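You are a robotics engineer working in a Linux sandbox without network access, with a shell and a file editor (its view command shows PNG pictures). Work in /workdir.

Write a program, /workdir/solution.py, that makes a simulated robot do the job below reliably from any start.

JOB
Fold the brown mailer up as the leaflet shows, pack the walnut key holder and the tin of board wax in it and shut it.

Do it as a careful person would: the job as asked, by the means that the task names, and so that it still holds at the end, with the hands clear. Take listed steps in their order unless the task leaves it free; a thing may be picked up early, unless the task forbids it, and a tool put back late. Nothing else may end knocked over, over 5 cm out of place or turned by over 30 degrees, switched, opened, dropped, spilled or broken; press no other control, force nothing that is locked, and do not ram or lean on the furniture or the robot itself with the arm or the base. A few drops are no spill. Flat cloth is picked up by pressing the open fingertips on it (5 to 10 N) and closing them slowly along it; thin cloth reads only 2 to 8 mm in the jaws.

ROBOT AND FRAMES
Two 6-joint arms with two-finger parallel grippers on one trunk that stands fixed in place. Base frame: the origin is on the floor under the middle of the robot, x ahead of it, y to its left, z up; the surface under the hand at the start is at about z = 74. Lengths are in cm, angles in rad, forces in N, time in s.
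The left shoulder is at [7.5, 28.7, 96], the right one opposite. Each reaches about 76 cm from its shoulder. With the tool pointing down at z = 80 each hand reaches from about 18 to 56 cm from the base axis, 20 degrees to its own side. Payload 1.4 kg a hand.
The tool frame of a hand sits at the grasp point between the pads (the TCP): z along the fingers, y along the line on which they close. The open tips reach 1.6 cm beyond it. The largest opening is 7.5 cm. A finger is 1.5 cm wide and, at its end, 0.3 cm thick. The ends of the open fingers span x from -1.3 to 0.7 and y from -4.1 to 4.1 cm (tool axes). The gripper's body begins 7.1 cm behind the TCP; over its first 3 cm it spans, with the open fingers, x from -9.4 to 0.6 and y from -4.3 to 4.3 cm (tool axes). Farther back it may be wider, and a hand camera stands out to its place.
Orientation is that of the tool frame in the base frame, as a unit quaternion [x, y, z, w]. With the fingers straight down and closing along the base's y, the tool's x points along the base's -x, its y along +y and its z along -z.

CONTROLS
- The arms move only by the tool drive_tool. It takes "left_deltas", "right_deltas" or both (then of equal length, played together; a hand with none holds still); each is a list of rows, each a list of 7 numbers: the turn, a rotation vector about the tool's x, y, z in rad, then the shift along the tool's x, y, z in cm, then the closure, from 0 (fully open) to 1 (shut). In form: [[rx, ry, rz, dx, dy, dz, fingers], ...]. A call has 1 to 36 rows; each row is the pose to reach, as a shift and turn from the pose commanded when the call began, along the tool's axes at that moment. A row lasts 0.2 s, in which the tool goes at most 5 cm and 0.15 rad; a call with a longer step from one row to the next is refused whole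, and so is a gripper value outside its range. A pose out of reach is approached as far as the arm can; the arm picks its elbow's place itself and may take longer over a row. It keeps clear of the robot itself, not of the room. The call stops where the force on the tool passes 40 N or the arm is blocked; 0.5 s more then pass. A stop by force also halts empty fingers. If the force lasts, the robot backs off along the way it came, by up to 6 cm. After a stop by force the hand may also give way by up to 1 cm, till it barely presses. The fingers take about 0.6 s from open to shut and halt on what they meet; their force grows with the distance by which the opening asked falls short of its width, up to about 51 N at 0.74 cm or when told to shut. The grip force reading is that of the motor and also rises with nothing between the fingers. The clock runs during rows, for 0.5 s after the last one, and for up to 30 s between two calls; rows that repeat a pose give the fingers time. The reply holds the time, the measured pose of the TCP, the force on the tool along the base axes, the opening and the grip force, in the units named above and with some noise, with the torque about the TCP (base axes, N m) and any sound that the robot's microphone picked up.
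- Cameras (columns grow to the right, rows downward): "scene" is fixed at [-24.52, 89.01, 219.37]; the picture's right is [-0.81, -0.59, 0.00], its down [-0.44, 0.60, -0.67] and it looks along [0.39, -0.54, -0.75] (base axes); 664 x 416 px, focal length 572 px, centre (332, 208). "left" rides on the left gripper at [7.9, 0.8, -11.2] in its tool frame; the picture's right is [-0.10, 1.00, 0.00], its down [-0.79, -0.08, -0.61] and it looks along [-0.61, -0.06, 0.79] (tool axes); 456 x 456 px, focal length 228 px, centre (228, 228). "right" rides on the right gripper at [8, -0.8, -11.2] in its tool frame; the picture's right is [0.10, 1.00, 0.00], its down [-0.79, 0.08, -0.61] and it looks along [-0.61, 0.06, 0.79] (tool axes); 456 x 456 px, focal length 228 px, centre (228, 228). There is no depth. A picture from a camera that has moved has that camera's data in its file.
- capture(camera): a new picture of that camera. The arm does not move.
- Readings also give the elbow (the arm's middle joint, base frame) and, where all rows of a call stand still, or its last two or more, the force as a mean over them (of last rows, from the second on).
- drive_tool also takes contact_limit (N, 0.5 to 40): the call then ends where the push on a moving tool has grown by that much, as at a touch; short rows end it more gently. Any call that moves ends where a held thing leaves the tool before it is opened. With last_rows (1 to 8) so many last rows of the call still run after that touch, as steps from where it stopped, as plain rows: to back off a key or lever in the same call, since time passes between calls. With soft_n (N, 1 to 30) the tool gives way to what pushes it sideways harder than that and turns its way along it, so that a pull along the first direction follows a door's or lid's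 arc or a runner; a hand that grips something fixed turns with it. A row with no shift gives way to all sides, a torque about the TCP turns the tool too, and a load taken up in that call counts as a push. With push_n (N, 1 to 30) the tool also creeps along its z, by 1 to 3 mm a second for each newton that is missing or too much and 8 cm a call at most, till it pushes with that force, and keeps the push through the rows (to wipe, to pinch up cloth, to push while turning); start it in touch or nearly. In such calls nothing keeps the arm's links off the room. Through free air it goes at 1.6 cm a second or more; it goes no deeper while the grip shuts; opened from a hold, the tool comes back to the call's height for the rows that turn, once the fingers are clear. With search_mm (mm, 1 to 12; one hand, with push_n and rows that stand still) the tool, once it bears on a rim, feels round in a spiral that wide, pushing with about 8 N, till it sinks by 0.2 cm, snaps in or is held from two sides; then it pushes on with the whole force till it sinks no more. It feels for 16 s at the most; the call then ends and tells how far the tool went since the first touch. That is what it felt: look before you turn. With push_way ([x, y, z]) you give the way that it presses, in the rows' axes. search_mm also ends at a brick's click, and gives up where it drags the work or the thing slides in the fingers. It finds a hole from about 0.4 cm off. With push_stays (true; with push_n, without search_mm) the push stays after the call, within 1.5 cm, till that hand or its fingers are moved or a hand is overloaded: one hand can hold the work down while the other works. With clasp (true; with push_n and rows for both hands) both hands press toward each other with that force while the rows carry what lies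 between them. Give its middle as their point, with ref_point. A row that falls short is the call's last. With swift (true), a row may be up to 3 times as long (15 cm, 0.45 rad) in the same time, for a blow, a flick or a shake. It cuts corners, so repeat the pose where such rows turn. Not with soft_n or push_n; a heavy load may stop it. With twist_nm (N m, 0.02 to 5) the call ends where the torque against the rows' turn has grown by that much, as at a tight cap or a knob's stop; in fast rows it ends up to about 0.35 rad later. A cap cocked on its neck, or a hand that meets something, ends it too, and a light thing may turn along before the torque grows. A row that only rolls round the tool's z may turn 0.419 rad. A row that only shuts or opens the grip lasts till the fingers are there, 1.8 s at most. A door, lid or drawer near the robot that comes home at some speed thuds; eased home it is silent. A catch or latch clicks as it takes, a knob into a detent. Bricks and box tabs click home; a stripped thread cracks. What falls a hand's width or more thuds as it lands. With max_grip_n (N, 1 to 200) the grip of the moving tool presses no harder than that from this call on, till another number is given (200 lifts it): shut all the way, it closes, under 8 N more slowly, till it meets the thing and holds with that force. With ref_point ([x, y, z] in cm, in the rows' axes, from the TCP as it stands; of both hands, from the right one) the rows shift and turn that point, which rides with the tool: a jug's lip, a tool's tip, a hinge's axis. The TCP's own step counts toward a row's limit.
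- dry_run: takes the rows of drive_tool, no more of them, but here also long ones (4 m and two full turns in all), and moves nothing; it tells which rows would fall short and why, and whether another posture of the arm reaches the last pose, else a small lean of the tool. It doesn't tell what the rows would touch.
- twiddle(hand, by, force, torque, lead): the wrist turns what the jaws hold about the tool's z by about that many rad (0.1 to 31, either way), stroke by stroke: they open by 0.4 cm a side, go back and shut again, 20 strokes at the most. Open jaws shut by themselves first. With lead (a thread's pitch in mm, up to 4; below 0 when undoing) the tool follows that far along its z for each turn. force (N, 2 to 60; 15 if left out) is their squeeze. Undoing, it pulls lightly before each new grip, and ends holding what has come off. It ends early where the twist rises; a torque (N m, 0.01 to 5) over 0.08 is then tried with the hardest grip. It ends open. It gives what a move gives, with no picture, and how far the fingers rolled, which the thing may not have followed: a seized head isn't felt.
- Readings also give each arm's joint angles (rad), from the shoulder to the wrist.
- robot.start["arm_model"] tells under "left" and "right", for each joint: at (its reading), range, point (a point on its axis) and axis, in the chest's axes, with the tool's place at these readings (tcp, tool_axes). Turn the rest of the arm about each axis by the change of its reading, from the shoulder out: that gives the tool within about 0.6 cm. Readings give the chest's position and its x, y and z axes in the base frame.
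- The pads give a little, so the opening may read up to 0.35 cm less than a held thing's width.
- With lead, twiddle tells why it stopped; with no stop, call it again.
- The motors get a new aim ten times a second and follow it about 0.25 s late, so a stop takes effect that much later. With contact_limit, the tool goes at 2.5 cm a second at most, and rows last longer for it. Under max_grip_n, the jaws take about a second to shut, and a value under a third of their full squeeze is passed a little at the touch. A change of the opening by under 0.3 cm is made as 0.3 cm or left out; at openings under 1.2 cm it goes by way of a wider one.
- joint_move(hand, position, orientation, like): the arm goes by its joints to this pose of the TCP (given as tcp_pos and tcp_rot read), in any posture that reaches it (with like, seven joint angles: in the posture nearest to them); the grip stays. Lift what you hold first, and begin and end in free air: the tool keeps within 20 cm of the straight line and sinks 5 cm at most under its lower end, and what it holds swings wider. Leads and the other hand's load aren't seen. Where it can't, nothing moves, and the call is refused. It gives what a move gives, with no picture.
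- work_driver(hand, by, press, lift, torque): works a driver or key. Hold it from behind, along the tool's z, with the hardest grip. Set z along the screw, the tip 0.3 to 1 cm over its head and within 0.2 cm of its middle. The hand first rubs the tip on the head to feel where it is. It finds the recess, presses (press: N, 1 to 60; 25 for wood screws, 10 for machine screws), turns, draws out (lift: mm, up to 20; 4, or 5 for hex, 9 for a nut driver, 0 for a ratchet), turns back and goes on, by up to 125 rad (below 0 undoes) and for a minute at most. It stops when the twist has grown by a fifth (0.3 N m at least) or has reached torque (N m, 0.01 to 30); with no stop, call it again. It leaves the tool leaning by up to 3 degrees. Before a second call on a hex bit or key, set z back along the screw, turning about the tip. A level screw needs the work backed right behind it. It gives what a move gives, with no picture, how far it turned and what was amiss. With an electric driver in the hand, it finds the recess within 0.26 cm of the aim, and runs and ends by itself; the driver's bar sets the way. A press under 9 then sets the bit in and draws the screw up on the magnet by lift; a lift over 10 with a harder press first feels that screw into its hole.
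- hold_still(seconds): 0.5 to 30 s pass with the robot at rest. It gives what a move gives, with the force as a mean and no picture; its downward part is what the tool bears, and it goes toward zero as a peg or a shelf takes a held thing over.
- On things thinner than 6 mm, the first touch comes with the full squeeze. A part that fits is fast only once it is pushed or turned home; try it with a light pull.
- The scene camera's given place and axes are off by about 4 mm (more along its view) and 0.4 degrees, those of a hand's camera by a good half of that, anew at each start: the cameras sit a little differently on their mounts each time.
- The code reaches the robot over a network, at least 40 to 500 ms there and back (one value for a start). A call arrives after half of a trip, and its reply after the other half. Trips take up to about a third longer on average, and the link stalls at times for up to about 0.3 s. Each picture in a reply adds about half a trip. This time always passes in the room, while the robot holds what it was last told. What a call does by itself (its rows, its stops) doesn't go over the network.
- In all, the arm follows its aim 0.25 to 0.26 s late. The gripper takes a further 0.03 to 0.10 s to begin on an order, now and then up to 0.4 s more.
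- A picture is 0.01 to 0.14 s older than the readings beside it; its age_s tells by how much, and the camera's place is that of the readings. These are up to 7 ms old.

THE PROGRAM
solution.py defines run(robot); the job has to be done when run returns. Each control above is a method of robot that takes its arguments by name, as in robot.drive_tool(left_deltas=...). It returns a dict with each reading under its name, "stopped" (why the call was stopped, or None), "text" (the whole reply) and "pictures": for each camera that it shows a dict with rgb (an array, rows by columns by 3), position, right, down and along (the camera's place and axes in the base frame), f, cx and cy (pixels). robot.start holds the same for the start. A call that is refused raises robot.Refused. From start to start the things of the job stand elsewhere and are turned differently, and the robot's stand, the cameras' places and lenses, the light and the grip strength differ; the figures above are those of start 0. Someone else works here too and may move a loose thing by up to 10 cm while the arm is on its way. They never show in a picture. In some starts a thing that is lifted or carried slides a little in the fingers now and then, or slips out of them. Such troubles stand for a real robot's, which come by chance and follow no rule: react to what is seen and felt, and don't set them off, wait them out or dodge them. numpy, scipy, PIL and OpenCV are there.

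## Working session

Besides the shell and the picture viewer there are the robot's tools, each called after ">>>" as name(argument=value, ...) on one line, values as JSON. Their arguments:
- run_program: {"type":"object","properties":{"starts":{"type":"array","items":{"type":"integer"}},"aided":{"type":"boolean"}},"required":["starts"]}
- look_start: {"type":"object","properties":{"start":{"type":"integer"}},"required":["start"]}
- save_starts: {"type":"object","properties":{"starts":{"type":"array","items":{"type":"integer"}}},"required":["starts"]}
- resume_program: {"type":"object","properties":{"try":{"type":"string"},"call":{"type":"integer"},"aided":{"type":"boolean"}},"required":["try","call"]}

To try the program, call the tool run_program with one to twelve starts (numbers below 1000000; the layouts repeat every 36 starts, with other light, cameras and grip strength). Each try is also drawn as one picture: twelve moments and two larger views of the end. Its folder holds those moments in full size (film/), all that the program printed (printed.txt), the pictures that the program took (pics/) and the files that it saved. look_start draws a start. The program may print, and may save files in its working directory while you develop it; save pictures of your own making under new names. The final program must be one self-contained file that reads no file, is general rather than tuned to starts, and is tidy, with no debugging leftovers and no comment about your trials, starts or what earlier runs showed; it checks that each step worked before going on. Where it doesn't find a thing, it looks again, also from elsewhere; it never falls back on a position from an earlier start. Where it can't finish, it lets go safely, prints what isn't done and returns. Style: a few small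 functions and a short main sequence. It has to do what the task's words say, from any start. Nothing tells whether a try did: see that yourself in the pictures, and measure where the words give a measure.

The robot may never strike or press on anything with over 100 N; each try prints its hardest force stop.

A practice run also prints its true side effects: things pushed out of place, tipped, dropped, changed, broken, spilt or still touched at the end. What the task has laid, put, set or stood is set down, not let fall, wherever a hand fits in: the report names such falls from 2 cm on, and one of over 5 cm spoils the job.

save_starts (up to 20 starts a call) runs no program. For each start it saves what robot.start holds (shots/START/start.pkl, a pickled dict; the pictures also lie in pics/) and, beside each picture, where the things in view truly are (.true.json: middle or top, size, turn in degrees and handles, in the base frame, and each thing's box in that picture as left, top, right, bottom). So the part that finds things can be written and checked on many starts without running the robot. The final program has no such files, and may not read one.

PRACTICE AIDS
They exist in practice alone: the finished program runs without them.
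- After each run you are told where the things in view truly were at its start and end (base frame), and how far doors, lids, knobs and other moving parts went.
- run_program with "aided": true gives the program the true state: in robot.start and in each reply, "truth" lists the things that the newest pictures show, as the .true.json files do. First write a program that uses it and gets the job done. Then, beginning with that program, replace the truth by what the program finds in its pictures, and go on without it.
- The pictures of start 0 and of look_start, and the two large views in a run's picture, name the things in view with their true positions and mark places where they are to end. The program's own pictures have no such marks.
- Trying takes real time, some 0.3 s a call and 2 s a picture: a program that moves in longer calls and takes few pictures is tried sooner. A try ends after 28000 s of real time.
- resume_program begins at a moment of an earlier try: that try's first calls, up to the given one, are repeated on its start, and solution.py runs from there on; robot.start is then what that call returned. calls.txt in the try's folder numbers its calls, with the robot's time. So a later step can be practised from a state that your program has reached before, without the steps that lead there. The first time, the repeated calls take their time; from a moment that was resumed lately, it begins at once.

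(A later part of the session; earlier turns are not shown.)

```bash
cd /workdir && ls && wc -l src/*.py dev/*.py exp/*.py && cat src/a_base.py src/b_model.py
```

```text
__pycache__
dev
exp
mk.sh
pics
runs
shots
solution.py
src
start0
view
   51 src/a_base.py
   94 src/b_model.py
  157 src/c_vision.py
  165 src/d_arm.py
  116 src/e_cell.py
   13 dev/an1.py
   26 dev/an2.py
   16 dev/an3.py
   24 dev/cfit.py
   34 dev/cfit2.py
   10 dev/coll.py
   38 dev/dbg.py
   33 dev/dry.py
   16 dev/geo.py
   19 dev/griprect.py
   28 dev/kin.py
   32 dev/ld.py
    4 dev/leaf.py
   65 dev/lib0.py
   53 dev/lib1.py
   10 dev/mont.py
   23 dev/mp.py
   26 dev/rect.py
   21 dev/rmap.py
    8 dev/summ.py
   15 dev/t1.py
   28 dev/t2.py
   20 dev/t3.py
   18 dev/t4.py
   10 dev/t5.py
   44 dev/t6.py
   13 dev/t7.py
   14 dev/t8.py
   19 dev/t9.py
   17 dev/trk.py
   33 exp/e1.py
   25 exp/e2.py
   25 exp/e3.py
   42 exp/e4.py
   36 exp/e5.py
   32 exp/e6.py
   33 exp/e7.py
   42 exp/e8.py
 1548 total
import copy

import cv2
import numpy as np
from scipy.spatial.transform import Rotation

TABLE = 74.0
CARD = 0.3
UP = np.array([0.0, 0.0, 1.0])


def vec(*v):
    return np.array(v, float)


def unit(v):
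    v = np.asarray(v, float)
    return v / np.linalg.norm(v)


def skew(a):
    return np.array([[0, -a[2], a[1]], [a[2], 0, -a[0]], [-a[1], a[0], 0]])


def rot(rotvec):
    return cv2.Rodrigues(np.asarray(rotvec, float))[0]


def rotvec(matrix):
    return Rotation.from_matrix(matrix).as_rotvec()


def turn(axis, degrees):
    return rot(unit(axis) * np.radians(degrees))


def axes(z, x):
    """The orientation with this z axis and an x axis as near to x as can be."""
    z = unit(z)
    x = unit(np.asarray(x, float) - z * np.dot(x, z))
    return np.column_stack([x, np.cross(z, x), z])


def bearing(azimuth, elevation=0.0):
    return turn(UP, azimuth) @ turn((0, -1, 0), elevation)[:, 0]


def wrapped(degrees):
    return (degrees + 180) % 360 - 180


# The mailer, laid flat: u to the right, v toward the lid, from the middle of its floor.
def both_sides(half):
    return half + [(-u, v) for u, v in half[::-1]]


def flat_panels():
    """name: (parent, a point of the crease, the way from the crease into the panel, outline)"""
    notch = [(np.sin(a), -12.2 + np.cos(a)) for a in np.radians([15, 45, 70, 90])]
    panels = {
        'floor': (None, None, None, both_sides([(9.82, -5.9), (9.82, 5.9)])),
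        'front': ('floor', (0, -5.9), (0, -1), both_sides(notch + [(9.48, -12.2), (9.48, -5.9)])),
        'back': ('floor', (0, 5.9), (0, 1), both_sides([(9.48, 5.9), (9.48, 12.19)])),
        'lid': ('back', (0, 12.19), (0, 1), both_sides([(8.68, 12.19), (8.68, 23.64)])),
        'tuck': ('lid', (0, 23.64), (0, 1), both_sides([(8.33, 23.64), (8.33, 27.4), (7.65, 28.7), (6.3, 29.25)])),
    }
    ear = [(9.48, 6.25), (14.6, 6.25), (15.0, 6.65), (15.0, 10.45), (12.5, 11.77), (9.48, 12.0)]
    tabs = [(22.9, -4), (23.15, -4), (23.15, -2), (22.9, -2), (22.9, 2), (23.15, 2), (23.15, 4), (22.9, 4)]
    sided = {
        'front ear': ('front', 9.48, [(u, -v) for u, v in ear]),
        'back ear': ('back', 9.48, ear),
        'outer': ('floor', 9.82, [(9.82, -6.03), (16.13, -6.03), (16.13, 6.03), (9.82, 6.03)]),
        'top': ('outer', 16.13, [(16.13, -5.6), (16.8, -5.6), (16.8, 5.6), (16.13, 5.6)]),
        'inner': ('top', 16.8, [(16.8, -5.6), (22.9, -5.35)] + tabs + [(22.9, 5.35), (16.8, 5.6)]),
        'wing': ('lid', 8.68, [(8.68, 12.35), (10.6, 13.1), (12.6, 14.85), (14.15, 17.2), (14.15, 20.95), (8.68, 22.95)]),
    }
    for side in (1, -1):
        for name, (parent, crease, outline) in sided.items():
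            parent = parent if parent in panels else (parent, side)
            panels[name, side] = (parent, (side * crease, 0), (side, 0), [(side * u, v) for u, v in outline])
    return panels


PANELS = flat_panels()
NAMES = list(PANELS)
SLOTS = [[(s * u, c + v) for u, v in ((8.97, -1.2), (8.97, 1.2), (9.33, 1.2), (9.33, -1.2))] for s in (1, -1) for c in (3, -3)]
GRID, GRID_CORNER = 20, vec(-25, -14)


def panel_map():
    grid = np.full((45 * GRID, 50 * GRID), -1, np.int32)
    for index, outline in [(i, p[3]) for i, p in enumerate(PANELS.values())] + [(-1, s) for s in SLOTS]:
        cv2.fillPoly(grid, [np.int32((outline - GRID_CORNER) * GRID * 16)], index, shift=4)
    return grid


PANEL_MAP = panel_map()


def panel_at(flat):
    cell = np.clip(np.round((flat[..., :2] - GRID_CORNER) * GRID), 0, vec(*PANEL_MAP.shape[::-1]) - 1).astype(int)
    return PANEL_MAP[cell[..., 1], cell[..., 0]]


def edge_samples(step=0.4):
    """Points along all panels' outlines: panel, flat place, outward normal, and whether on a crease."""
    rows = []
    for index, outline in [(i, p[3]) for i, p in enumerate(PANELS.values())] + [(0, s) for s in SLOTS]:
        for a, b in zip(np.array(outline), np.roll(outline, -1, 0)):
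            count = int(np.linalg.norm(b - a) / step)
            for k in range(count):
                point, normal = a + (b - a) * (k + 0.5) / count, unit(b - a)[::-1] * (1, -1)
                if panel_at(point + 0.1 * normal) == index:
                    normal = -normal
                beyond = panel_at(point + 0.1 * normal)
                if beyond < index:
                    rows.append((index, *point, 0, *normal, 0, beyond >= 0))
    rows = np.array(rows)
    return rows[:, 0].astype(int), rows[:, 1:4], rows[:, 4:7], rows[:, 7] > 0


EDGE_PANEL, EDGE_POINT, EDGE_NORMAL, EDGE_CREASE = edge_samples()


def panel_poses(angles):
    """Each panel's turn and shift from flat, in the floor's frame, at these crease angles (degrees)."""
    turns, shifts = [np.eye(3)], [np.zeros(3)]
    for (parent, point, way, _), angle in list(zip(PANELS.values(), angles))[1:]:
        i, point, bend = NAMES.index(parent), vec(*point, 0), turn(np.cross(vec(*way, 0), UP), angle)
        turns.append(turns[i] @ bend)
        shifts.append(shifts[i] + turns[i] @ (point - bend @ point))
    return np.array(turns), np.array(shifts)


def first_hit(poses, eye, rays):
    """The panel that each ray meets first (-1: none), and how many ray lengths away."""
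    turns, shifts = poses
    origin = np.einsum('pji,pj->pi', turns, eye - shifts)[:, None]
    way = np.einsum('pji,nj->pni', turns, rays)
    reach = -origin[..., 2] / np.where(np.abs(way[..., 2]) < 1e-9, 1e-9, way[..., 2])
    hit = (panel_at(origin + way * reach[..., None]) == np.arange(len(turns))[:, None]) & (reach > 0)
    reach = np.where(hit, reach, np.inf)
    return np.where(hit.any(0), reach.argmin(0), -1), reach.min(0)
```

```bash
cd /workdir && cat src/c_vision.py src/d_arm.py
```

```text
class View:
    """A picture and the pose of the camera that took it."""

    def __init__(self, picture):
        self.rgb = cv2.GaussianBlur(picture['rgb'].astype(np.float32), (0, 0), 0.7)
        self.eye, self.axes = camera_pose(picture)
        self.focal, self.centre = picture['f'], vec(picture['cx'], picture['cy']) - 0.5
        red, green, blue = np.moveaxis(self.rgb, 2, 0)
        chroma = (red - blue) / (red + blue + 8)
        tan = (chroma > 0.16) & (green > 0.7 * red)
        card = np.median(chroma[tan]) if tan.sum() > 500 else 0.28
        table = np.median(chroma[chroma < -0.06]) if (chroma < -0.06).sum() > 500 else card - 0.5
        self.tan = (chroma - table) / (card - table)
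        self.light = np.log(red + green + blue + 12)

    def project(self, points):
        local = (points - self.eye) @ self.axes
        return self.centre + self.focal * local[..., :2] / np.maximum(local[..., 2:], 0.5), local[..., 2]

    def rays(self, pixels):
        return np.concatenate([(pixels - self.centre) / self.focal, np.ones_like(pixels[..., :1])], -1) @ self.axes.T

    @staticmethod
    def sample(image, pixels):
        return cv2.remap(image, pixels.astype(np.float32), None, cv2.INTER_LINEAR, borderValue=(np.nan,) * 3)


def fingertip_pixel(view, guess):
    """The top of the dark finger near this pixel, or None where it doesn't stand out."""
    corner = np.int32(guess) - (12, 10)
    patch = np.exp(cv2.resize(view.light[corner[1]:corner[1] + 28, corner[0]:corner[0] + 25], None, fx=4, fy=4, interpolation=cv2.INTER_CUBIC))
    finger, ground = np.percentile(patch[-24:], 20), np.median(patch[:40])
    rows, columns = np.nonzero(patch < (finger + ground) / 2)
    if ground > 1.4 * finger and rows.min() > 2:
        return corner + (vec(columns[rows < rows.min() + 12].mean(), rows.min()) - 1.5) / 4


def camera_pose(picture):
    return vec(*picture['position']), Rotation.from_matrix(np.column_stack([picture[k] for k in ('right', 'down', 'along')])).as_matrix()


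def carriers():
    """For each panel, which creases carry it."""
    table = np.eye(len(NAMES), dtype=bool)
    for i, name in enumerate(NAMES[1:], 1):
        table[i] |= table[NAMES.index(PANELS[name][0])]
    return table[:, 1:]


CARRIERS = carriers()


class Mailer:
    """Where the mailer's floor is and how far each crease is bent."""

    def __init__(self, x, y, yaw):
        self.place, self.axes, self.angles = vec(x, y, TABLE + CARD / 2), turn(UP, yaw), np.zeros(len(NAMES))

    def at(self, *point):
        return self.place + self.axes @ vec(*point)

    def way(self, *direction):
        return self.axes @ vec(*direction)

    def poses(self):
        turns, shifts = panel_poses(self.angles)
        return self.axes @ turns, self.place + shifts @ self.axes.T

    def __getitem__(self, name):
        return self.angles[NAMES.index(name)]

    @property
    def yaw(self):
        return np.degrees(np.arctan2(self.axes[1, 0], self.axes[0, 0]))

    def frame(self, name):
        """The turn and shift that bring a panel from its flat place to where it is."""
        return [part[NAMES.index(name)] for part in self.poses()]

    def on(self, name, *flat):
        spin, shift = self.frame(name)
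        return spin @ vec(*flat) + shift

    def moved(self, shift=0.0, spin=np.eye(3), about=None):
        other, about = copy.copy(self), self.place if about is None else about
        other.place, other.axes = about + spin @ (self.place - about) + shift, spin @ self.axes
        return other

    def bent(self, name, angle):
        other = copy.copy(self)
        other.angles = np.where(np.arange(len(NAMES)) == NAMES.index(name), angle, self.angles)
        return other

    def laid(self, *pose):
        """Flat on the table, where it is or at this x, y and yaw."""
        other = Mailer(*(pose or (*self.place[:2], self.yaw)))
        other.angles = self.angles
        return other

    def shift(self, step):
        self.place, self.axes = self.place + step[:3], rot(step[3:6]) @ self.axes
        self.angles = self.angles + np.degrees(np.r_[0, step[6:]])

    def edges(self, view):
        """The outline points that the view should show: place, pixel, outward pixel normal, panel, card behind."""
        turns, shifts = poses = self.poses()
        frames = turns[EDGE_PANEL]
        points = np.einsum('nij,nj->ni', frames, EDGE_POINT) + shifts[EDGE_PANEL]
        outward, face = np.einsum('nij,nj->ni', frames, EDGE_NORMAL), frames[:, :, 2]
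        sight = points - view.eye
        across = np.cross(sight, np.cross(face, outward))
        across *= np.sign(np.sum(across * outward, 1))[:, None] / np.linalg.norm(across, axis=1)[:, None]
        rim = points + CARD / 2 * face * np.sign(np.sum(across * face, 1))[:, None]
        pixels, depth = view.project(rim)
        along = view.project(rim + 0.01 * np.cross(face, outward))[0] - pixels
        normals = along[:, ::-1] * (1, -1) / (np.linalg.norm(along, axis=1)[:, None] + 1e-12)
        normals *= np.sign(np.sum(normals * (view.project(rim + 0.01 * across)[0] - pixels), 1))[:, None]
        seen = ~EDGE_CREASE & (depth > 3) & (pixels > 4).all(1) & (pixels < vec(*view.tan.shape[::-1]) - 5).all(1)
        keep = np.flatnonzero(seen)
        reach = first_hit(poses, view.eye, sight[keep] - 0.1 * outward[keep])[1]
        keep = keep[reach > 1 - 0.4 / depth[keep]]
        behind = first_hit(poses, view.eye, view.rays(pixels[keep] + 2 * normals[keep]))[0] >= 0
        return rim[keep], pixels[keep], normals[keep], EDGE_PANEL[keep], behind

    def slopes(self, view, points, normals, panels):
        """How fast the points' pixels move along their normals with the mailer's state, and with the camera's pose."""
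        turns, shifts = self.poses()
        local = (points - view.eye) @ view.axes
        grad = np.column_stack([normals, -np.sum(normals * local[:, :2], 1) / local[:, 2]]) * view.focal / local[:, 2:] @ view.axes.T
        creases = list(PANELS.values())[1:]
        hinge = np.einsum('pij,pj->pi', turns[1:], [vec(*c[1], 0) for c in creases]) + shifts[1:]
        axis = np.einsum('pij,pj->pi', turns[1:], [np.cross(vec(*c[2], 0), UP) for c in creases])
        bend = np.einsum('npi,ni->np', np.cross(axis, points[:, None] - hinge), grad) * CARRIERS[panels]
        return np.hstack([grad, np.cross(points - self.place, grad), bend]), -np.hstack([grad, np.cross(points - view.eye, grad)])


def edge_scores(view, pixels, normals, behind, span):
    """How much each offset along the normals looks like the edge of a panel."""
    spots = pixels[:, None] + np.arange(-span - 3, span + 4)[:, None] * normals[:, None]
    tan, light = view.sample(view.tan, spots), view.sample(view.light, spots)
    inside, outside = tan[:, :-6], np.minimum(tan[:, 6:], tan[:, 5:-1])
    on_table = (tan[:, 2:-4] - tan[:, 4:-2]) * 2.5 * (inside > 0.7) * (outside < 0.33)
    on_card = np.abs(light[:, 2:-4] - light[:, 4:-2]) * 8 * (inside > 0.75) * (tan[:, 6:] > 0.75)
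    return np.nan_to_num(np.where(behind[:, None], on_card, on_table)).clip(0)


def best_offsets(scores, spread):
    span = scores.shape[1] // 2
    peak = np.zeros_like(scores)
    peak[:, 1:-1] = np.minimum(scores, 1)[:, 1:-1] * (scores[:, 1:-1] >= np.maximum(scores[:, :-2], scores[:, 2:]))
    best = (peak * np.exp(-0.5 * (np.arange(-span, span + 1) / spread[:, None]) ** 2)).argmax(1).clip(1, 2 * span - 1)
    rows = np.arange(len(best))
    low, mid, high = (scores[rows, best + k] for k in (-1, 0, 1))
    offset = best - span + 0.5 * (low - high) / np.minimum(low - 2 * mid + high, -1e-6)
    return offset, (peak[rows, best] > 0.3) & (np.abs(offset) < 2.5 * spread)


JOINTS = [0, 1, 3, 4, 5, 6]
STIFFNESS = vec(8000, 8000, 8000, 1000, 1000, 1000)  # N cm per rad, of the motors
GIVE = vec(0.1, 0.06, 0.06, 0.1, 0.1, 0.1)  # how much more each joint yields than its motor reads
LAG = vec(0.0045, 0.015, 0.009, 0.009, 0.01, 0.008)  # rad by which friction holds each joint back
TIP = vec(0, 0, 1.6)


class Stuck(Exception):
    """A step can't be done."""


class Hand:
    """One arm: its kinematics, what is known of their errors, and the pose it is aimed at."""

    def __init__(self, start, name):
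        model, chest = start['arm_model'][name], vec(*start['chest position'])
        self.name, self.side = name, 1 if name == 'right' else -1
        self.zero, self.limits = np.array(model['at'])[JOINTS], np.array(model['range'])[JOINTS]
        self.pivots, self.hinges = np.array(model['point'])[JOINTS] + chest, np.array([unit(model['axis'][j]) for j in JOINTS])
        self.home = model['tcp'] + chest, Rotation.from_matrix(np.array(model['tool_axes']).T).as_matrix()
        self.errors = np.zeros(18)  # joint offsets; shift and turn of the camera on its mount; and of the arm's base
        self.errors[16] = -0.014
        self.read(start)
        eye, camera = camera_pose(start['pictures'][name])
        self.mount = self.read_pose[1].T @ (eye - self.read_pose[0]), self.read_pose[1].T @ camera
        self.sent, self.sent_joints, self.play, self.trim = self.read_pose, self.joints, np.zeros(6), np.zeros(6)
        self.aim, self.point, self.push, self.gap = self.true_joints(self.joints), TIP, np.zeros(3), 7.5

    def read(self, reply):
        self.read_pose = vec(*reply[self.name + '_tcp_pos']), Rotation.from_quat(reply[self.name + '_tcp_rot']).as_matrix()
        self.joints = self.solve(*self.read_pose, np.array(reply[self.name + '_joint angles'])[JOINTS])[0]
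        self.width = reply[self.name + '_grip_width']

    def chain(self, joints):
        """The tool's place and axes, and each joint's place and axis."""
        spin, shift, pivots, hinges = np.eye(3), np.zeros(3), [], []
        for hinge, pivot, angle in zip(self.hinges, self.pivots, joints - self.zero):
            pivots.append(spin @ pivot + shift)
            hinges.append(spin @ hinge)
            bend = rot(hinge * angle)
            spin, shift = spin @ bend, shift + spin @ (pivot - bend @ pivot)
        return spin @ self.home[0] + shift, spin @ self.home[1], np.array(pivots), np.array(hinges)

    def jacobian(self, joints, point=np.zeros(3)):
        place, tool, pivots, hinges = self.chain(joints)
        return np.vstack([np.cross(hinges, place + tool @ point - pivots).T, hinges.T])

    def solve(self, place, tool, joints):
        """Joint angles for a tool pose, near the given ones, and whether the arm reaches it."""
        for _ in range(30):
            at, facing, pivots, hinges = self.chain(joints)
            error = np.r_[place - at, 20 * cv2.Rodrigues(tool @ facing.T)[0].ravel()]
            if np.abs(error).max() < 0.002:
                return joints, bool(np.all((joints > self.limits[:, 0]) & (joints < self.limits[:, 1])))
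            slope = np.vstack([np.cross(hinges, at - pivots).T, 20 * hinges.T])
            step = np.linalg.solve(slope.T @ slope + 0.1 * np.eye(6), slope.T @ error)
            joints = joints + step * min(1, 0.4 / np.abs(step).max())
        return joints, False

    def droop(self, joints):
        """By how much the arm's weight bends its joints beyond the readings."""
        place, tool, pivots, hinges = self.chain(joints)
        weights = [(2, pivots[1:3].mean(0), 13), (3, pivots[2:4].mean(0), 10), (4, pivots[3:5].mean(0), 4.5), (6, place + tool @ vec(-4, 0, -10), 10)]
        torque = sum(-weight * np.cross(hinges, middle - pivots)[:, 2] * (np.arange(6) < count) for count, middle, weight in weights)
        return GIVE * torque / STIFFNESS

    def true_joints(self, joints):
        return joints + self.errors[:6] + self.droop(joints)

    def placed(self, joints):
        """The tool's true pose at these true joint angles."""
        (place, tool), base = self.chain(joints)[:2], rot(self.errors[15:])
        return self.pivots[1] + self.errors[12:15] + base @ (place - self.pivots[1]), base @ tool

    def reach(self, place, tool, joints):
        """The true joint angles for a true pose of the tool, and whether the arm reaches it."""
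        base = rot(-self.errors[15:])
        return self.solve(self.pivots[1] + base @ (place - self.errors[12:15] - self.pivots[1]), base @ tool, joints)

    def posture(self, at, tool, point=TIP):
        """The joint angles that bring a point of the tool to a pose, or None where there are none."""
        for roll in (0.0, 1.5, -1.5):
            joints, reached = self.reach(at - tool @ vec(*point), tool, vec(0.5 * -self.side * -self.zero_sign, 0.8, 0.8, 0.8, 1.57, roll))
            if reached:
                return joints

    def actual(self, joints):
        """The true joint angles at these readings, under the present command."""
        return self.true_joints(joints) - GIVE * (self.sent_joints - joints)

    def pose(self, point=None):
        """Where a point of the tool truly is, and the tool's axes."""
        place, tool = self.placed(self.actual(self.joints))
        return place + tool @ (self.point if point is None else point), tool

    def aimed(self, point=None):
        place, tool = self.placed(self.aim)
        return place + tool @ (self.point if point is None else point), tool

    def force(self):
        """The force with which the tool's point presses, judged by how far the joints lag."""
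        slope = self.jacobian(self.joints, self.point)[:3].T / (LAG * STIFFNESS)[:, None]
        return np.linalg.lstsq(slope, (self.sent_joints - self.trim - self.joints) / LAG, rcond=None)[0]

    def camera(self, joints):
        """The camera's true pose at these readings, and how it changes with the errors."""
        joints, offset = self.actual(joints), self.mount[0] + self.errors[6:9]
        place, tool = self.placed(joints)
        eye, by_base = place + tool @ offset, np.eye(6)
        by_base[:3, 3:] = skew(self.pivots[1] - eye)
        return eye, tool @ rot(self.errors[9:12]) @ self.mount[1], np.hstack([self.jacobian(joints, offset), np.kron(np.eye(2), tool), by_base])

    def command(self, joints, push):
        """The joint angles to ask for, so that the arm truly gets to these and presses with this force."""
        self.play = np.clip(self.play + (joints - self.aim) / 0.002, -1, 1)
        self.aim, self.push = joints, push
        torque = self.jacobian(joints, self.point)[:3].T @ push
        return 2 * joints - self.true_joints(joints) + (torque / STIFFNESS + 0.8 * LAG * self.play) * (1 + GIVE) + self.trim

    def plan(self, steps, speed):
        """Rows of (joint angles, gap) through the steps: dicts with any of at, tool, point, gap, push, rows, joints."""
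        rows = []
        for step in steps:
            self.point, self.gap = vec(*step.get('point', self.point)), step.get('gap', self.gap)
            (place, tool), joints, push = self.aimed(), self.aim, self.push
            if 'joints' in step:
                way = [joints + (step['joints'] - joints) * k for k in shares(np.abs(step['joints'] - joints).max() / 0.04 / speed)]
            else:
                shift, spin = step.get('at', place) - place, rotvec(step.get('tool', tool) @ tool.T)
                way = []
                for k in shares(max(np.linalg.norm(shift) / speed, np.linalg.norm(spin) * 25 / speed, step.get('rows', 1))):
                    facing = rot(spin * k) @ tool
                    joints, reached = self.reach(place + shift * k - facing @ self.point, facing, joints)
                    if not reached:
                        raise Stuck(f'the {self.name} hand does not reach {np.round(place + shift * k, 1)} {joints}')
                    way.append(joints)
            more = vec(*step.get('push', (0, 0, 0))) - push
            rows += [(self.command(q, push + more * k), self.gap) for q, k in zip(way, shares(len(way)))]
        return self.spaced(rows)

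    def spaced(self, rows):
        """The rows, with more put between those that are too far apart."""
        spaced, last = [], self.sent_joints
        for joints, gap in rows:
            change = self.jacobian((joints + last) / 2) @ (joints - last)
            parts = shares(max(np.linalg.norm(change[:3]) / 4.4, np.linalg.norm(change[3:]) / 0.13))
            spaced += [(last + (joints - last) * k, gap) for k in parts]
            last = joints
        return spaced

    def deltas(self, rows):
        place, tool = self.sent
        poses = [self.chain(joints)[:2] for joints, _ in rows]
        self.sent, self.sent_joints = poses[-1], rows[-1][0]
        return [np.r_[rotvec(tool.T @ facing), tool.T @ (at - place), np.clip(1 - gap / 7.5, 0, 1)].tolist() for (at, facing), (_, gap) in zip(poses, rows)]

    def forget_aim(self):
        self.sent, self.sent_joints, self.aim, self.push = self.read_pose, self.joints, self.true_joints(self.joints), np.zeros(3)


def shares(count):
    count = max(1, int(np.ceil(count)))
    return np.arange(1, count + 1) / count
```

```bash
cd /workdir && cat src/e_cell.py dev/dbg.py exp/e8.py
```

```text
STATE = {'mailer': slice(0, 22), 'left': slice(22, 40), 'right': slice(40, 58), 'scene': slice(58, 64)}
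ARM_DOUBT = [0.012, 0.012, 0.012, 0.025, 0.025, 0.06] + [0.25] * 3 + [0.003] * 3 + [0.7, 0.4, 0.2, 0.002, 0.006, 0.002]
PICTURE_DOUBT = vec(0.06, 0.06, 0.06, 0.003, 0.003, 0.003)


class Cell:
    """The robot, and what its pictures have told of the mailer and of its own errors."""

    def __init__(self, robot):
        self.robot = robot
        self.hands = {name: Hand(robot.start, name) for name in ('left', 'right')}
        self.left, self.right = self.hands.values()
        self.scene_errors, self.mailer = np.zeros(6), None
        self.doubt = np.diag(np.r_[np.full(22, 1e-4), ARM_DOUBT, ARM_DOUBT, [0.5] * 3, [0.007] * 3] ** 2)

    def move(self, steps, speed=3.0, **options):
        """Take each hand of the dict through its steps, all at the same time."""
        plans = {hand: hand.plan(way, speed) for hand, way in steps.items()}
        count = max(map(len, plans.values())) + 2
        plans = {hand: rows + rows[-1:] * (count - len(rows)) for hand, rows in plans.items()}
        for first in range(0, count, 36):
            reply = self.robot.drive_tool(**{hand.name + '_deltas': hand.deltas(rows[first:first + 36]) for hand, rows in plans.items()}, **options)
            for hand in self.hands.values():
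                hand.read(reply)
            if reply['stopped'] or 'out of reach' in reply['text']:
                for hand in plans:
                    hand.forget_aim()
                raise Stuck(reply['stopped'] or [line for line in reply['text'].split('\n') if 'out of reach' in line][0])

    def settle(self, hand, rounds=2, near=0.08):
        """Make up for what friction and weight leave between a free hand and its aim."""
        for _ in range(rounds):
            miss = hand.aim - hand.actual(hand.joints)
            if np.linalg.norm(hand.jacobian(hand.aim, hand.point)[:3] @ miss) < near:
                break
            hand.trim = hand.trim + miss
            self.move({hand: [{}]})

    def unsure(self, place=0.0, yaw=0.0, lift=0.0, creases={}):
        """Admit that the mailer may have moved by about so much (cm, degrees)."""
        spread = np.zeros(len(self.doubt))
        spread[:6] = place, place, lift, lift / 8, lift / 8, np.radians(yaw)
        for name, degrees in creases.items():
            spread[5 + NAMES.index(name)] = np.radians(degrees)
        self.doubt += np.diag(spread ** 2)

    def picture(self, camera):
        """A new view, with a function that gives its camera's true pose by what is known of the errors."""
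        view = View(self.robot.capture(camera=camera)['pictures'][camera])
        eye, facing = view.eye, view.axes
        if camera == 'scene':
            view.locate = lambda: (eye + self.scene_errors[:3], rot(self.scene_errors[3:]) @ facing, np.eye(6))
        else:
            hand = self.hands[camera]
            tool = facing @ hand.mount[1].T
            joints = hand.solve(eye - tool @ hand.mount[0], tool, hand.joints)[0]
            view.locate = lambda: hand.camera(joints)
        view.camera, (view.eye, view.axes, _) = camera, view.locate()
        return view

    def correct(self, step):
        self.mailer.shift(step[STATE['mailer']])
        self.scene_errors += step[STATE['scene']]
        for name, hand in self.hands.items():
            hand.errors = hand.errors + step[STATE[name]]

    def fit(self, views, rounds=(30, 20, 12, 8, 5, 3, 2, 2)):
        """Correct the mailer and the cameras, within their doubts, till its outline lies on the views' edges."""
        size = len(self.doubt)
        doubt = np.diag(np.r_[np.zeros(size), np.tile(PICTURE_DOUBT ** 2, len(views))])
        doubt[:size, :size] = self.doubt
        prior, moved = np.linalg.inv(doubt), np.zeros(len(doubt))
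        for limit in rounds:
            slopes, offsets = [np.zeros((0, len(doubt)))], [[]]
            for view, own in zip(views, np.arange(size, len(doubt)).reshape(-1, 6)):
                eye, facing, by_errors = view.locate()
                view.eye, view.axes = eye + moved[own[:3]], rot(moved[own[3:]]) @ facing
                points, pixels, normals, panels, behind = self.mailer.edges(view)
                if len(points):
                    rows = np.zeros((len(points), len(doubt)))
                    rows[:, STATE['mailer']], rows[:, own] = self.mailer.slopes(view, points, normals, panels)
                    rows[:, STATE[view.camera]] = rows[:, own] @ by_errors
                    spread = np.clip(1.5 * np.sqrt(np.sum(rows @ doubt * rows, 1)), 2, limit)
                    offset, found = best_offsets(edge_scores(view, pixels, normals, behind, 2 * limit), spread)
                    slopes.append(rows[found])
                    offsets.append(offset[found])
            slopes, offsets, step = np.vstack(slopes), np.concatenate(offsets), np.zeros(len(doubt))
            for scale in np.geomspace(limit, max(limit / 6, 0.6), 6):
                weighted = slopes.T * (0.15 / scale ** 2 / (1 + ((offsets - slopes @ step) / scale) ** 2) ** 2)
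                step = np.linalg.solve(weighted @ slopes + prior, weighted @ offsets - prior @ moved)
            self.correct(step)
            moved += step
        self.doubt = np.linalg.inv(weighted @ slopes + prior)[:size, :size]
        return np.sum(np.abs(offsets - slopes @ step) < 1.2)

    def find_fingertips(self, view):
        """Learn how a hand's camera sits on its mount from where it shows the open fingertips."""
        hand = self.hands[view.camera]
        for side in (1, -1):
            sight = vec(0.52, side * (hand.width / 2 + 0.23), 1.57) - hand.mount[0] - hand.errors[6:9]
            facing = rot(hand.errors[9:12]) @ hand.mount[1]
            x, y, depth = sight @ facing
            guess = view.centre + view.focal * vec(x, y) / depth
            seen = fingertip_pixel(view, guess)
            grad, slope = view.focal / depth * vec((1, 0, -x / depth), (0, 1, -y / depth)) @ facing.T, np.zeros((2, len(self.doubt)))
            slope[:, STATE[hand.name]][:, 6:12] = np.hstack([-grad, grad @ skew(sight)])
            sureness = np.linalg.inv(slope @ self.doubt @ slope.T + 0.6 * np.eye(2))
            if seen is not None and (seen - guess) @ sureness @ (seen - guess) < 12:
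                gain = self.doubt @ slope.T @ sureness
                self.correct(gain @ (seen - guess))
                self.doubt -= gain @ slope @ self.doubt

    def look(self, *cameras):
        return self.fit([self.picture(camera) for camera in cameras])


import pickle
np.set_printoptions(precision=2, suppress=True, linewidth=200)
DOWN=axes([0,0,-1],[-1,0,0])
class Log:
    def __init__(s,robot): s.r=robot; s.start=robot.start; s.Refused=robot.Refused; s.L=[('start',{},robot.start)]; s.T={}; s.take(robot.start)
    def take(s,r):
        for t in r.get('truth',[]): s.T[t['name']]=t
    def __getattr__(s,n):
        def f(**k):
            r=getattr(s.r,n)(**k); s.L.append((n,k,r))
            if n=='capture': s.take(r)
            return r
        return f
    def note(s,*a): s.L.append(('note',a,None))
    def save(s): pickle.dump(s.L,open('log.pkl','wb'))
def tname(n):
    if n=='floor': return 'brown mailer'
    if isinstance(n,str): return 'brown mailer '+dict(front='front wall',back='back wall',lid='lid',tuck='tuck flap')[n]
    return 'brown mailer '+('right ' if n[1]>0 else 'left ')+{'outer':'outer wall','top':'wall top','inner':'inner wall','wing':'lid wing'}.get(n[0],n[0])
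def short(n): return n if isinstance(n,str) else ('R' if n[1]>0 else 'L')+''.join(w[0] for w in n[0].split())
def true_angles(T): return np.array([0]+[T.get(tname(n),{}).get('now',0) for n in NAMES[1:]])
def true_mailer(T):
    t=T['brown mailer']; m=Mailer(*t['centre'][:2],t['yaw']); m.angles=true_angles(T); return m
def angs(a): return ' '.join(f'{short(n)}={x:.0f}' for n,x in zip(NAMES,a) if abs(x)>1)
def yaw_of(m): return np.degrees(np.arctan2(m.axes[1,0],m.axes[0,0]))
def report(c,tag,h=None):
    m=c.mailer; T=c.robot.T; t=T['brown mailer']
    s=f"{tag}: est {m.place[:2]} {yaw_of(m):.1f} true {t['centre']} {t['yaw']} {angs(true_angles(T))}"
    if h: s+=f" | tip {m.axes.T@(h.pose()[0]-m.place)} F {(m.axes.T@h.force()).round(1)} w {h.width}"
    print(s)
def calibrate(c):
    m=c.mailer; c.unsure(1,2); x,y=m.at(0,3,0)[:2]
    for k,(dx,dy,z,yaw,lean) in enumerate([(0,20,94,0,20),(-3,14,86,50,25),(4,16,88,-45,30),(-8,18,84,0,10)]):
        c.move({h:[dict(at=vec(38+dx,np.clip(y,-6,6)-h.side*dy,z),tool=turn((0,1,0),-lean)@turn((h.side,0,0),lean*.6)@turn(UP,h.side*yaw)@DOWN)] for h in c.hands.values()})
        V=[c.picture(n) for n in c.hands]
        for v in V: c.find_fingertips(v)
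        c.fit(V)
    print('cal',*[np.degrees(h.errors[:6]) for h in c.hands.values()],*[h.errors[6:9] for h in c.hands.values()])
def run(robot):
    robot=Log(robot)
    try: go(robot)
    finally: robot.save()
def go(robot):
    c=Cell(robot); m=c.mailer=true_mailer(robot.T)
    calibrate(c); H=c.left; G=c.right
    def look(u=.3):
        v=[c.picture(H.name),c.picture(G.name)]; m.angles=true_angles(robot.T); c.unsure(1,2,.1,{'front':5}); c.fit(v); return round(true_angles(robot.T)[1],1)
    def st():
        f=lambda y:(m.axes.T@(H.pose(vec(0,s*y,1.6))[0]-m.place))[1:]
        return f'{f(-H.width/2)}{f(H.width/2)} w{H.width} F{(m.axes.T@H.force()).round(1)} tilt {robot.T["brown mailer"]["tilt"]}'
    c.move({c.right:[dict(at=m.at(17,-4,12),tool=axes(m.way(-.4,0,-1),m.way(0,-1,0)))]})
    u=-4; ax=m.way(-1,0,0)
    R=axes(m.way(0,.035,-1),m.way(-1,0,0)); s=np.sign(R[:,1]@m.way(0,1,0))
    rest=0
    for k in range(8):
        lean=0 if rest<9 else .7; cx=.6*(lean>0)
        R=axes(m.way(lean,.035,-1),m.way(-1,0,0)); w=6.3*np.cos(np.radians(rest))+.1; g=w+.6
        c.move({H:[dict(at=m.at(u,-5.7,3),tool=R,point=(cx,s*g/2,1.6),gap=g,rows=5)]},max_grip_n=200); look()
        c.move({H:[dict(at=m.at(u,-5.7,.6))]},1); c.settle(H)
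        P=(0,0,-24)
        c.move({H:[dict(at=m.at(u,-5.7,.15)),dict(point=(cx,s*2,1.6),push=P,rows=5)]},.5)
        c.move({H:[dict(gap=0,at=H.aimed()[0]+m.way(0,.25,0),push=P,rows=2)]},max_grip_n=16); print(st())
        c.move({H:[dict(point=(cx,s*(H.width/2+.1),1.6),push=P,rows=3),dict(tool=turn(ax,6)@R,push=P)]},1)
        c.move({H:[dict(tool=turn(ax,45 if lean else 30)@R,push=P)]},1,max_grip_n=10); print(' up',look(),st())
        c.move({H:[dict(gap=7.5,rows=4),dict(at=H.aimed()[0]+[0,0,3])]},max_grip_n=200); H.trim[:]=0; rest=look(); print(' rest',rest)
        if rest>22: break
    def wall(a,r,n=0): a=np.radians(a); return m.at(u,-5.9-r*np.cos(a)+n*np.sin(a),r*np.sin(a)+n*np.cos(a))
    def tool(a): return turn(ax,a-90)@axes(m.way(np.interp(a,[50,120],[.6,1.0]),0,-1),m.way(-1,0,0))
    c.move({H:[dict(at=m.at(u,-8,9),tool=R,point=TIP)]}); rest=look(); print('rest',rest)
    rest=max(rest,20); cur=55; R=tool(cur); E=wall(rest,6.3,-.15); r=unit(wall(cur,1)-wall(cur,0)); n=wall(cur,0,1)-wall(cur,0)
    c.move({H:[dict(at=E+2*r-.9*n,tool=R,point=(0,-s*2.25,1.6),gap=4.5),dict(at=E-2.6*r-.9*n),dict(at=E-2.6*r-.2*n)]},1.5); print('fork',look(),st())
    c.move({H:[dict(gap=2.6,point=(0,-s*1.3,1.6),rows=4)]}); print('half',look(),st())
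    c.move({H:[dict(gap=0,point=(0,0,1.6),at=H.aimed()[0]+[0,0,1],rows=4)]}); print('grip',look(),st())
    d=np.linalg.norm((m.axes.T@(H.pose()[0]-wall(0,0)))[1:]); print('radius',d)
    for a in (60,90,120,135,150):
        c.move({H:[dict(at=wall(b,d-.2),tool=tool(b)) for b in np.linspace(cur,a,6)[1:]]},2); print(a,look(),st(),m.place,robot.L[-3][2]['left_ft_torque'])
        cur=a
    c.move({H:[dict(at=wall(b,d-.2),tool=tool(b)) for b in np.linspace(cur,90,6)[1:]]},2); print(90,look(),st())
    c.move({H:[dict(gap=6,rows=3)]},max_grip_n=200); print('rest',look())
    for k in range(3): robot.hold_still(seconds=30); print(look())
```

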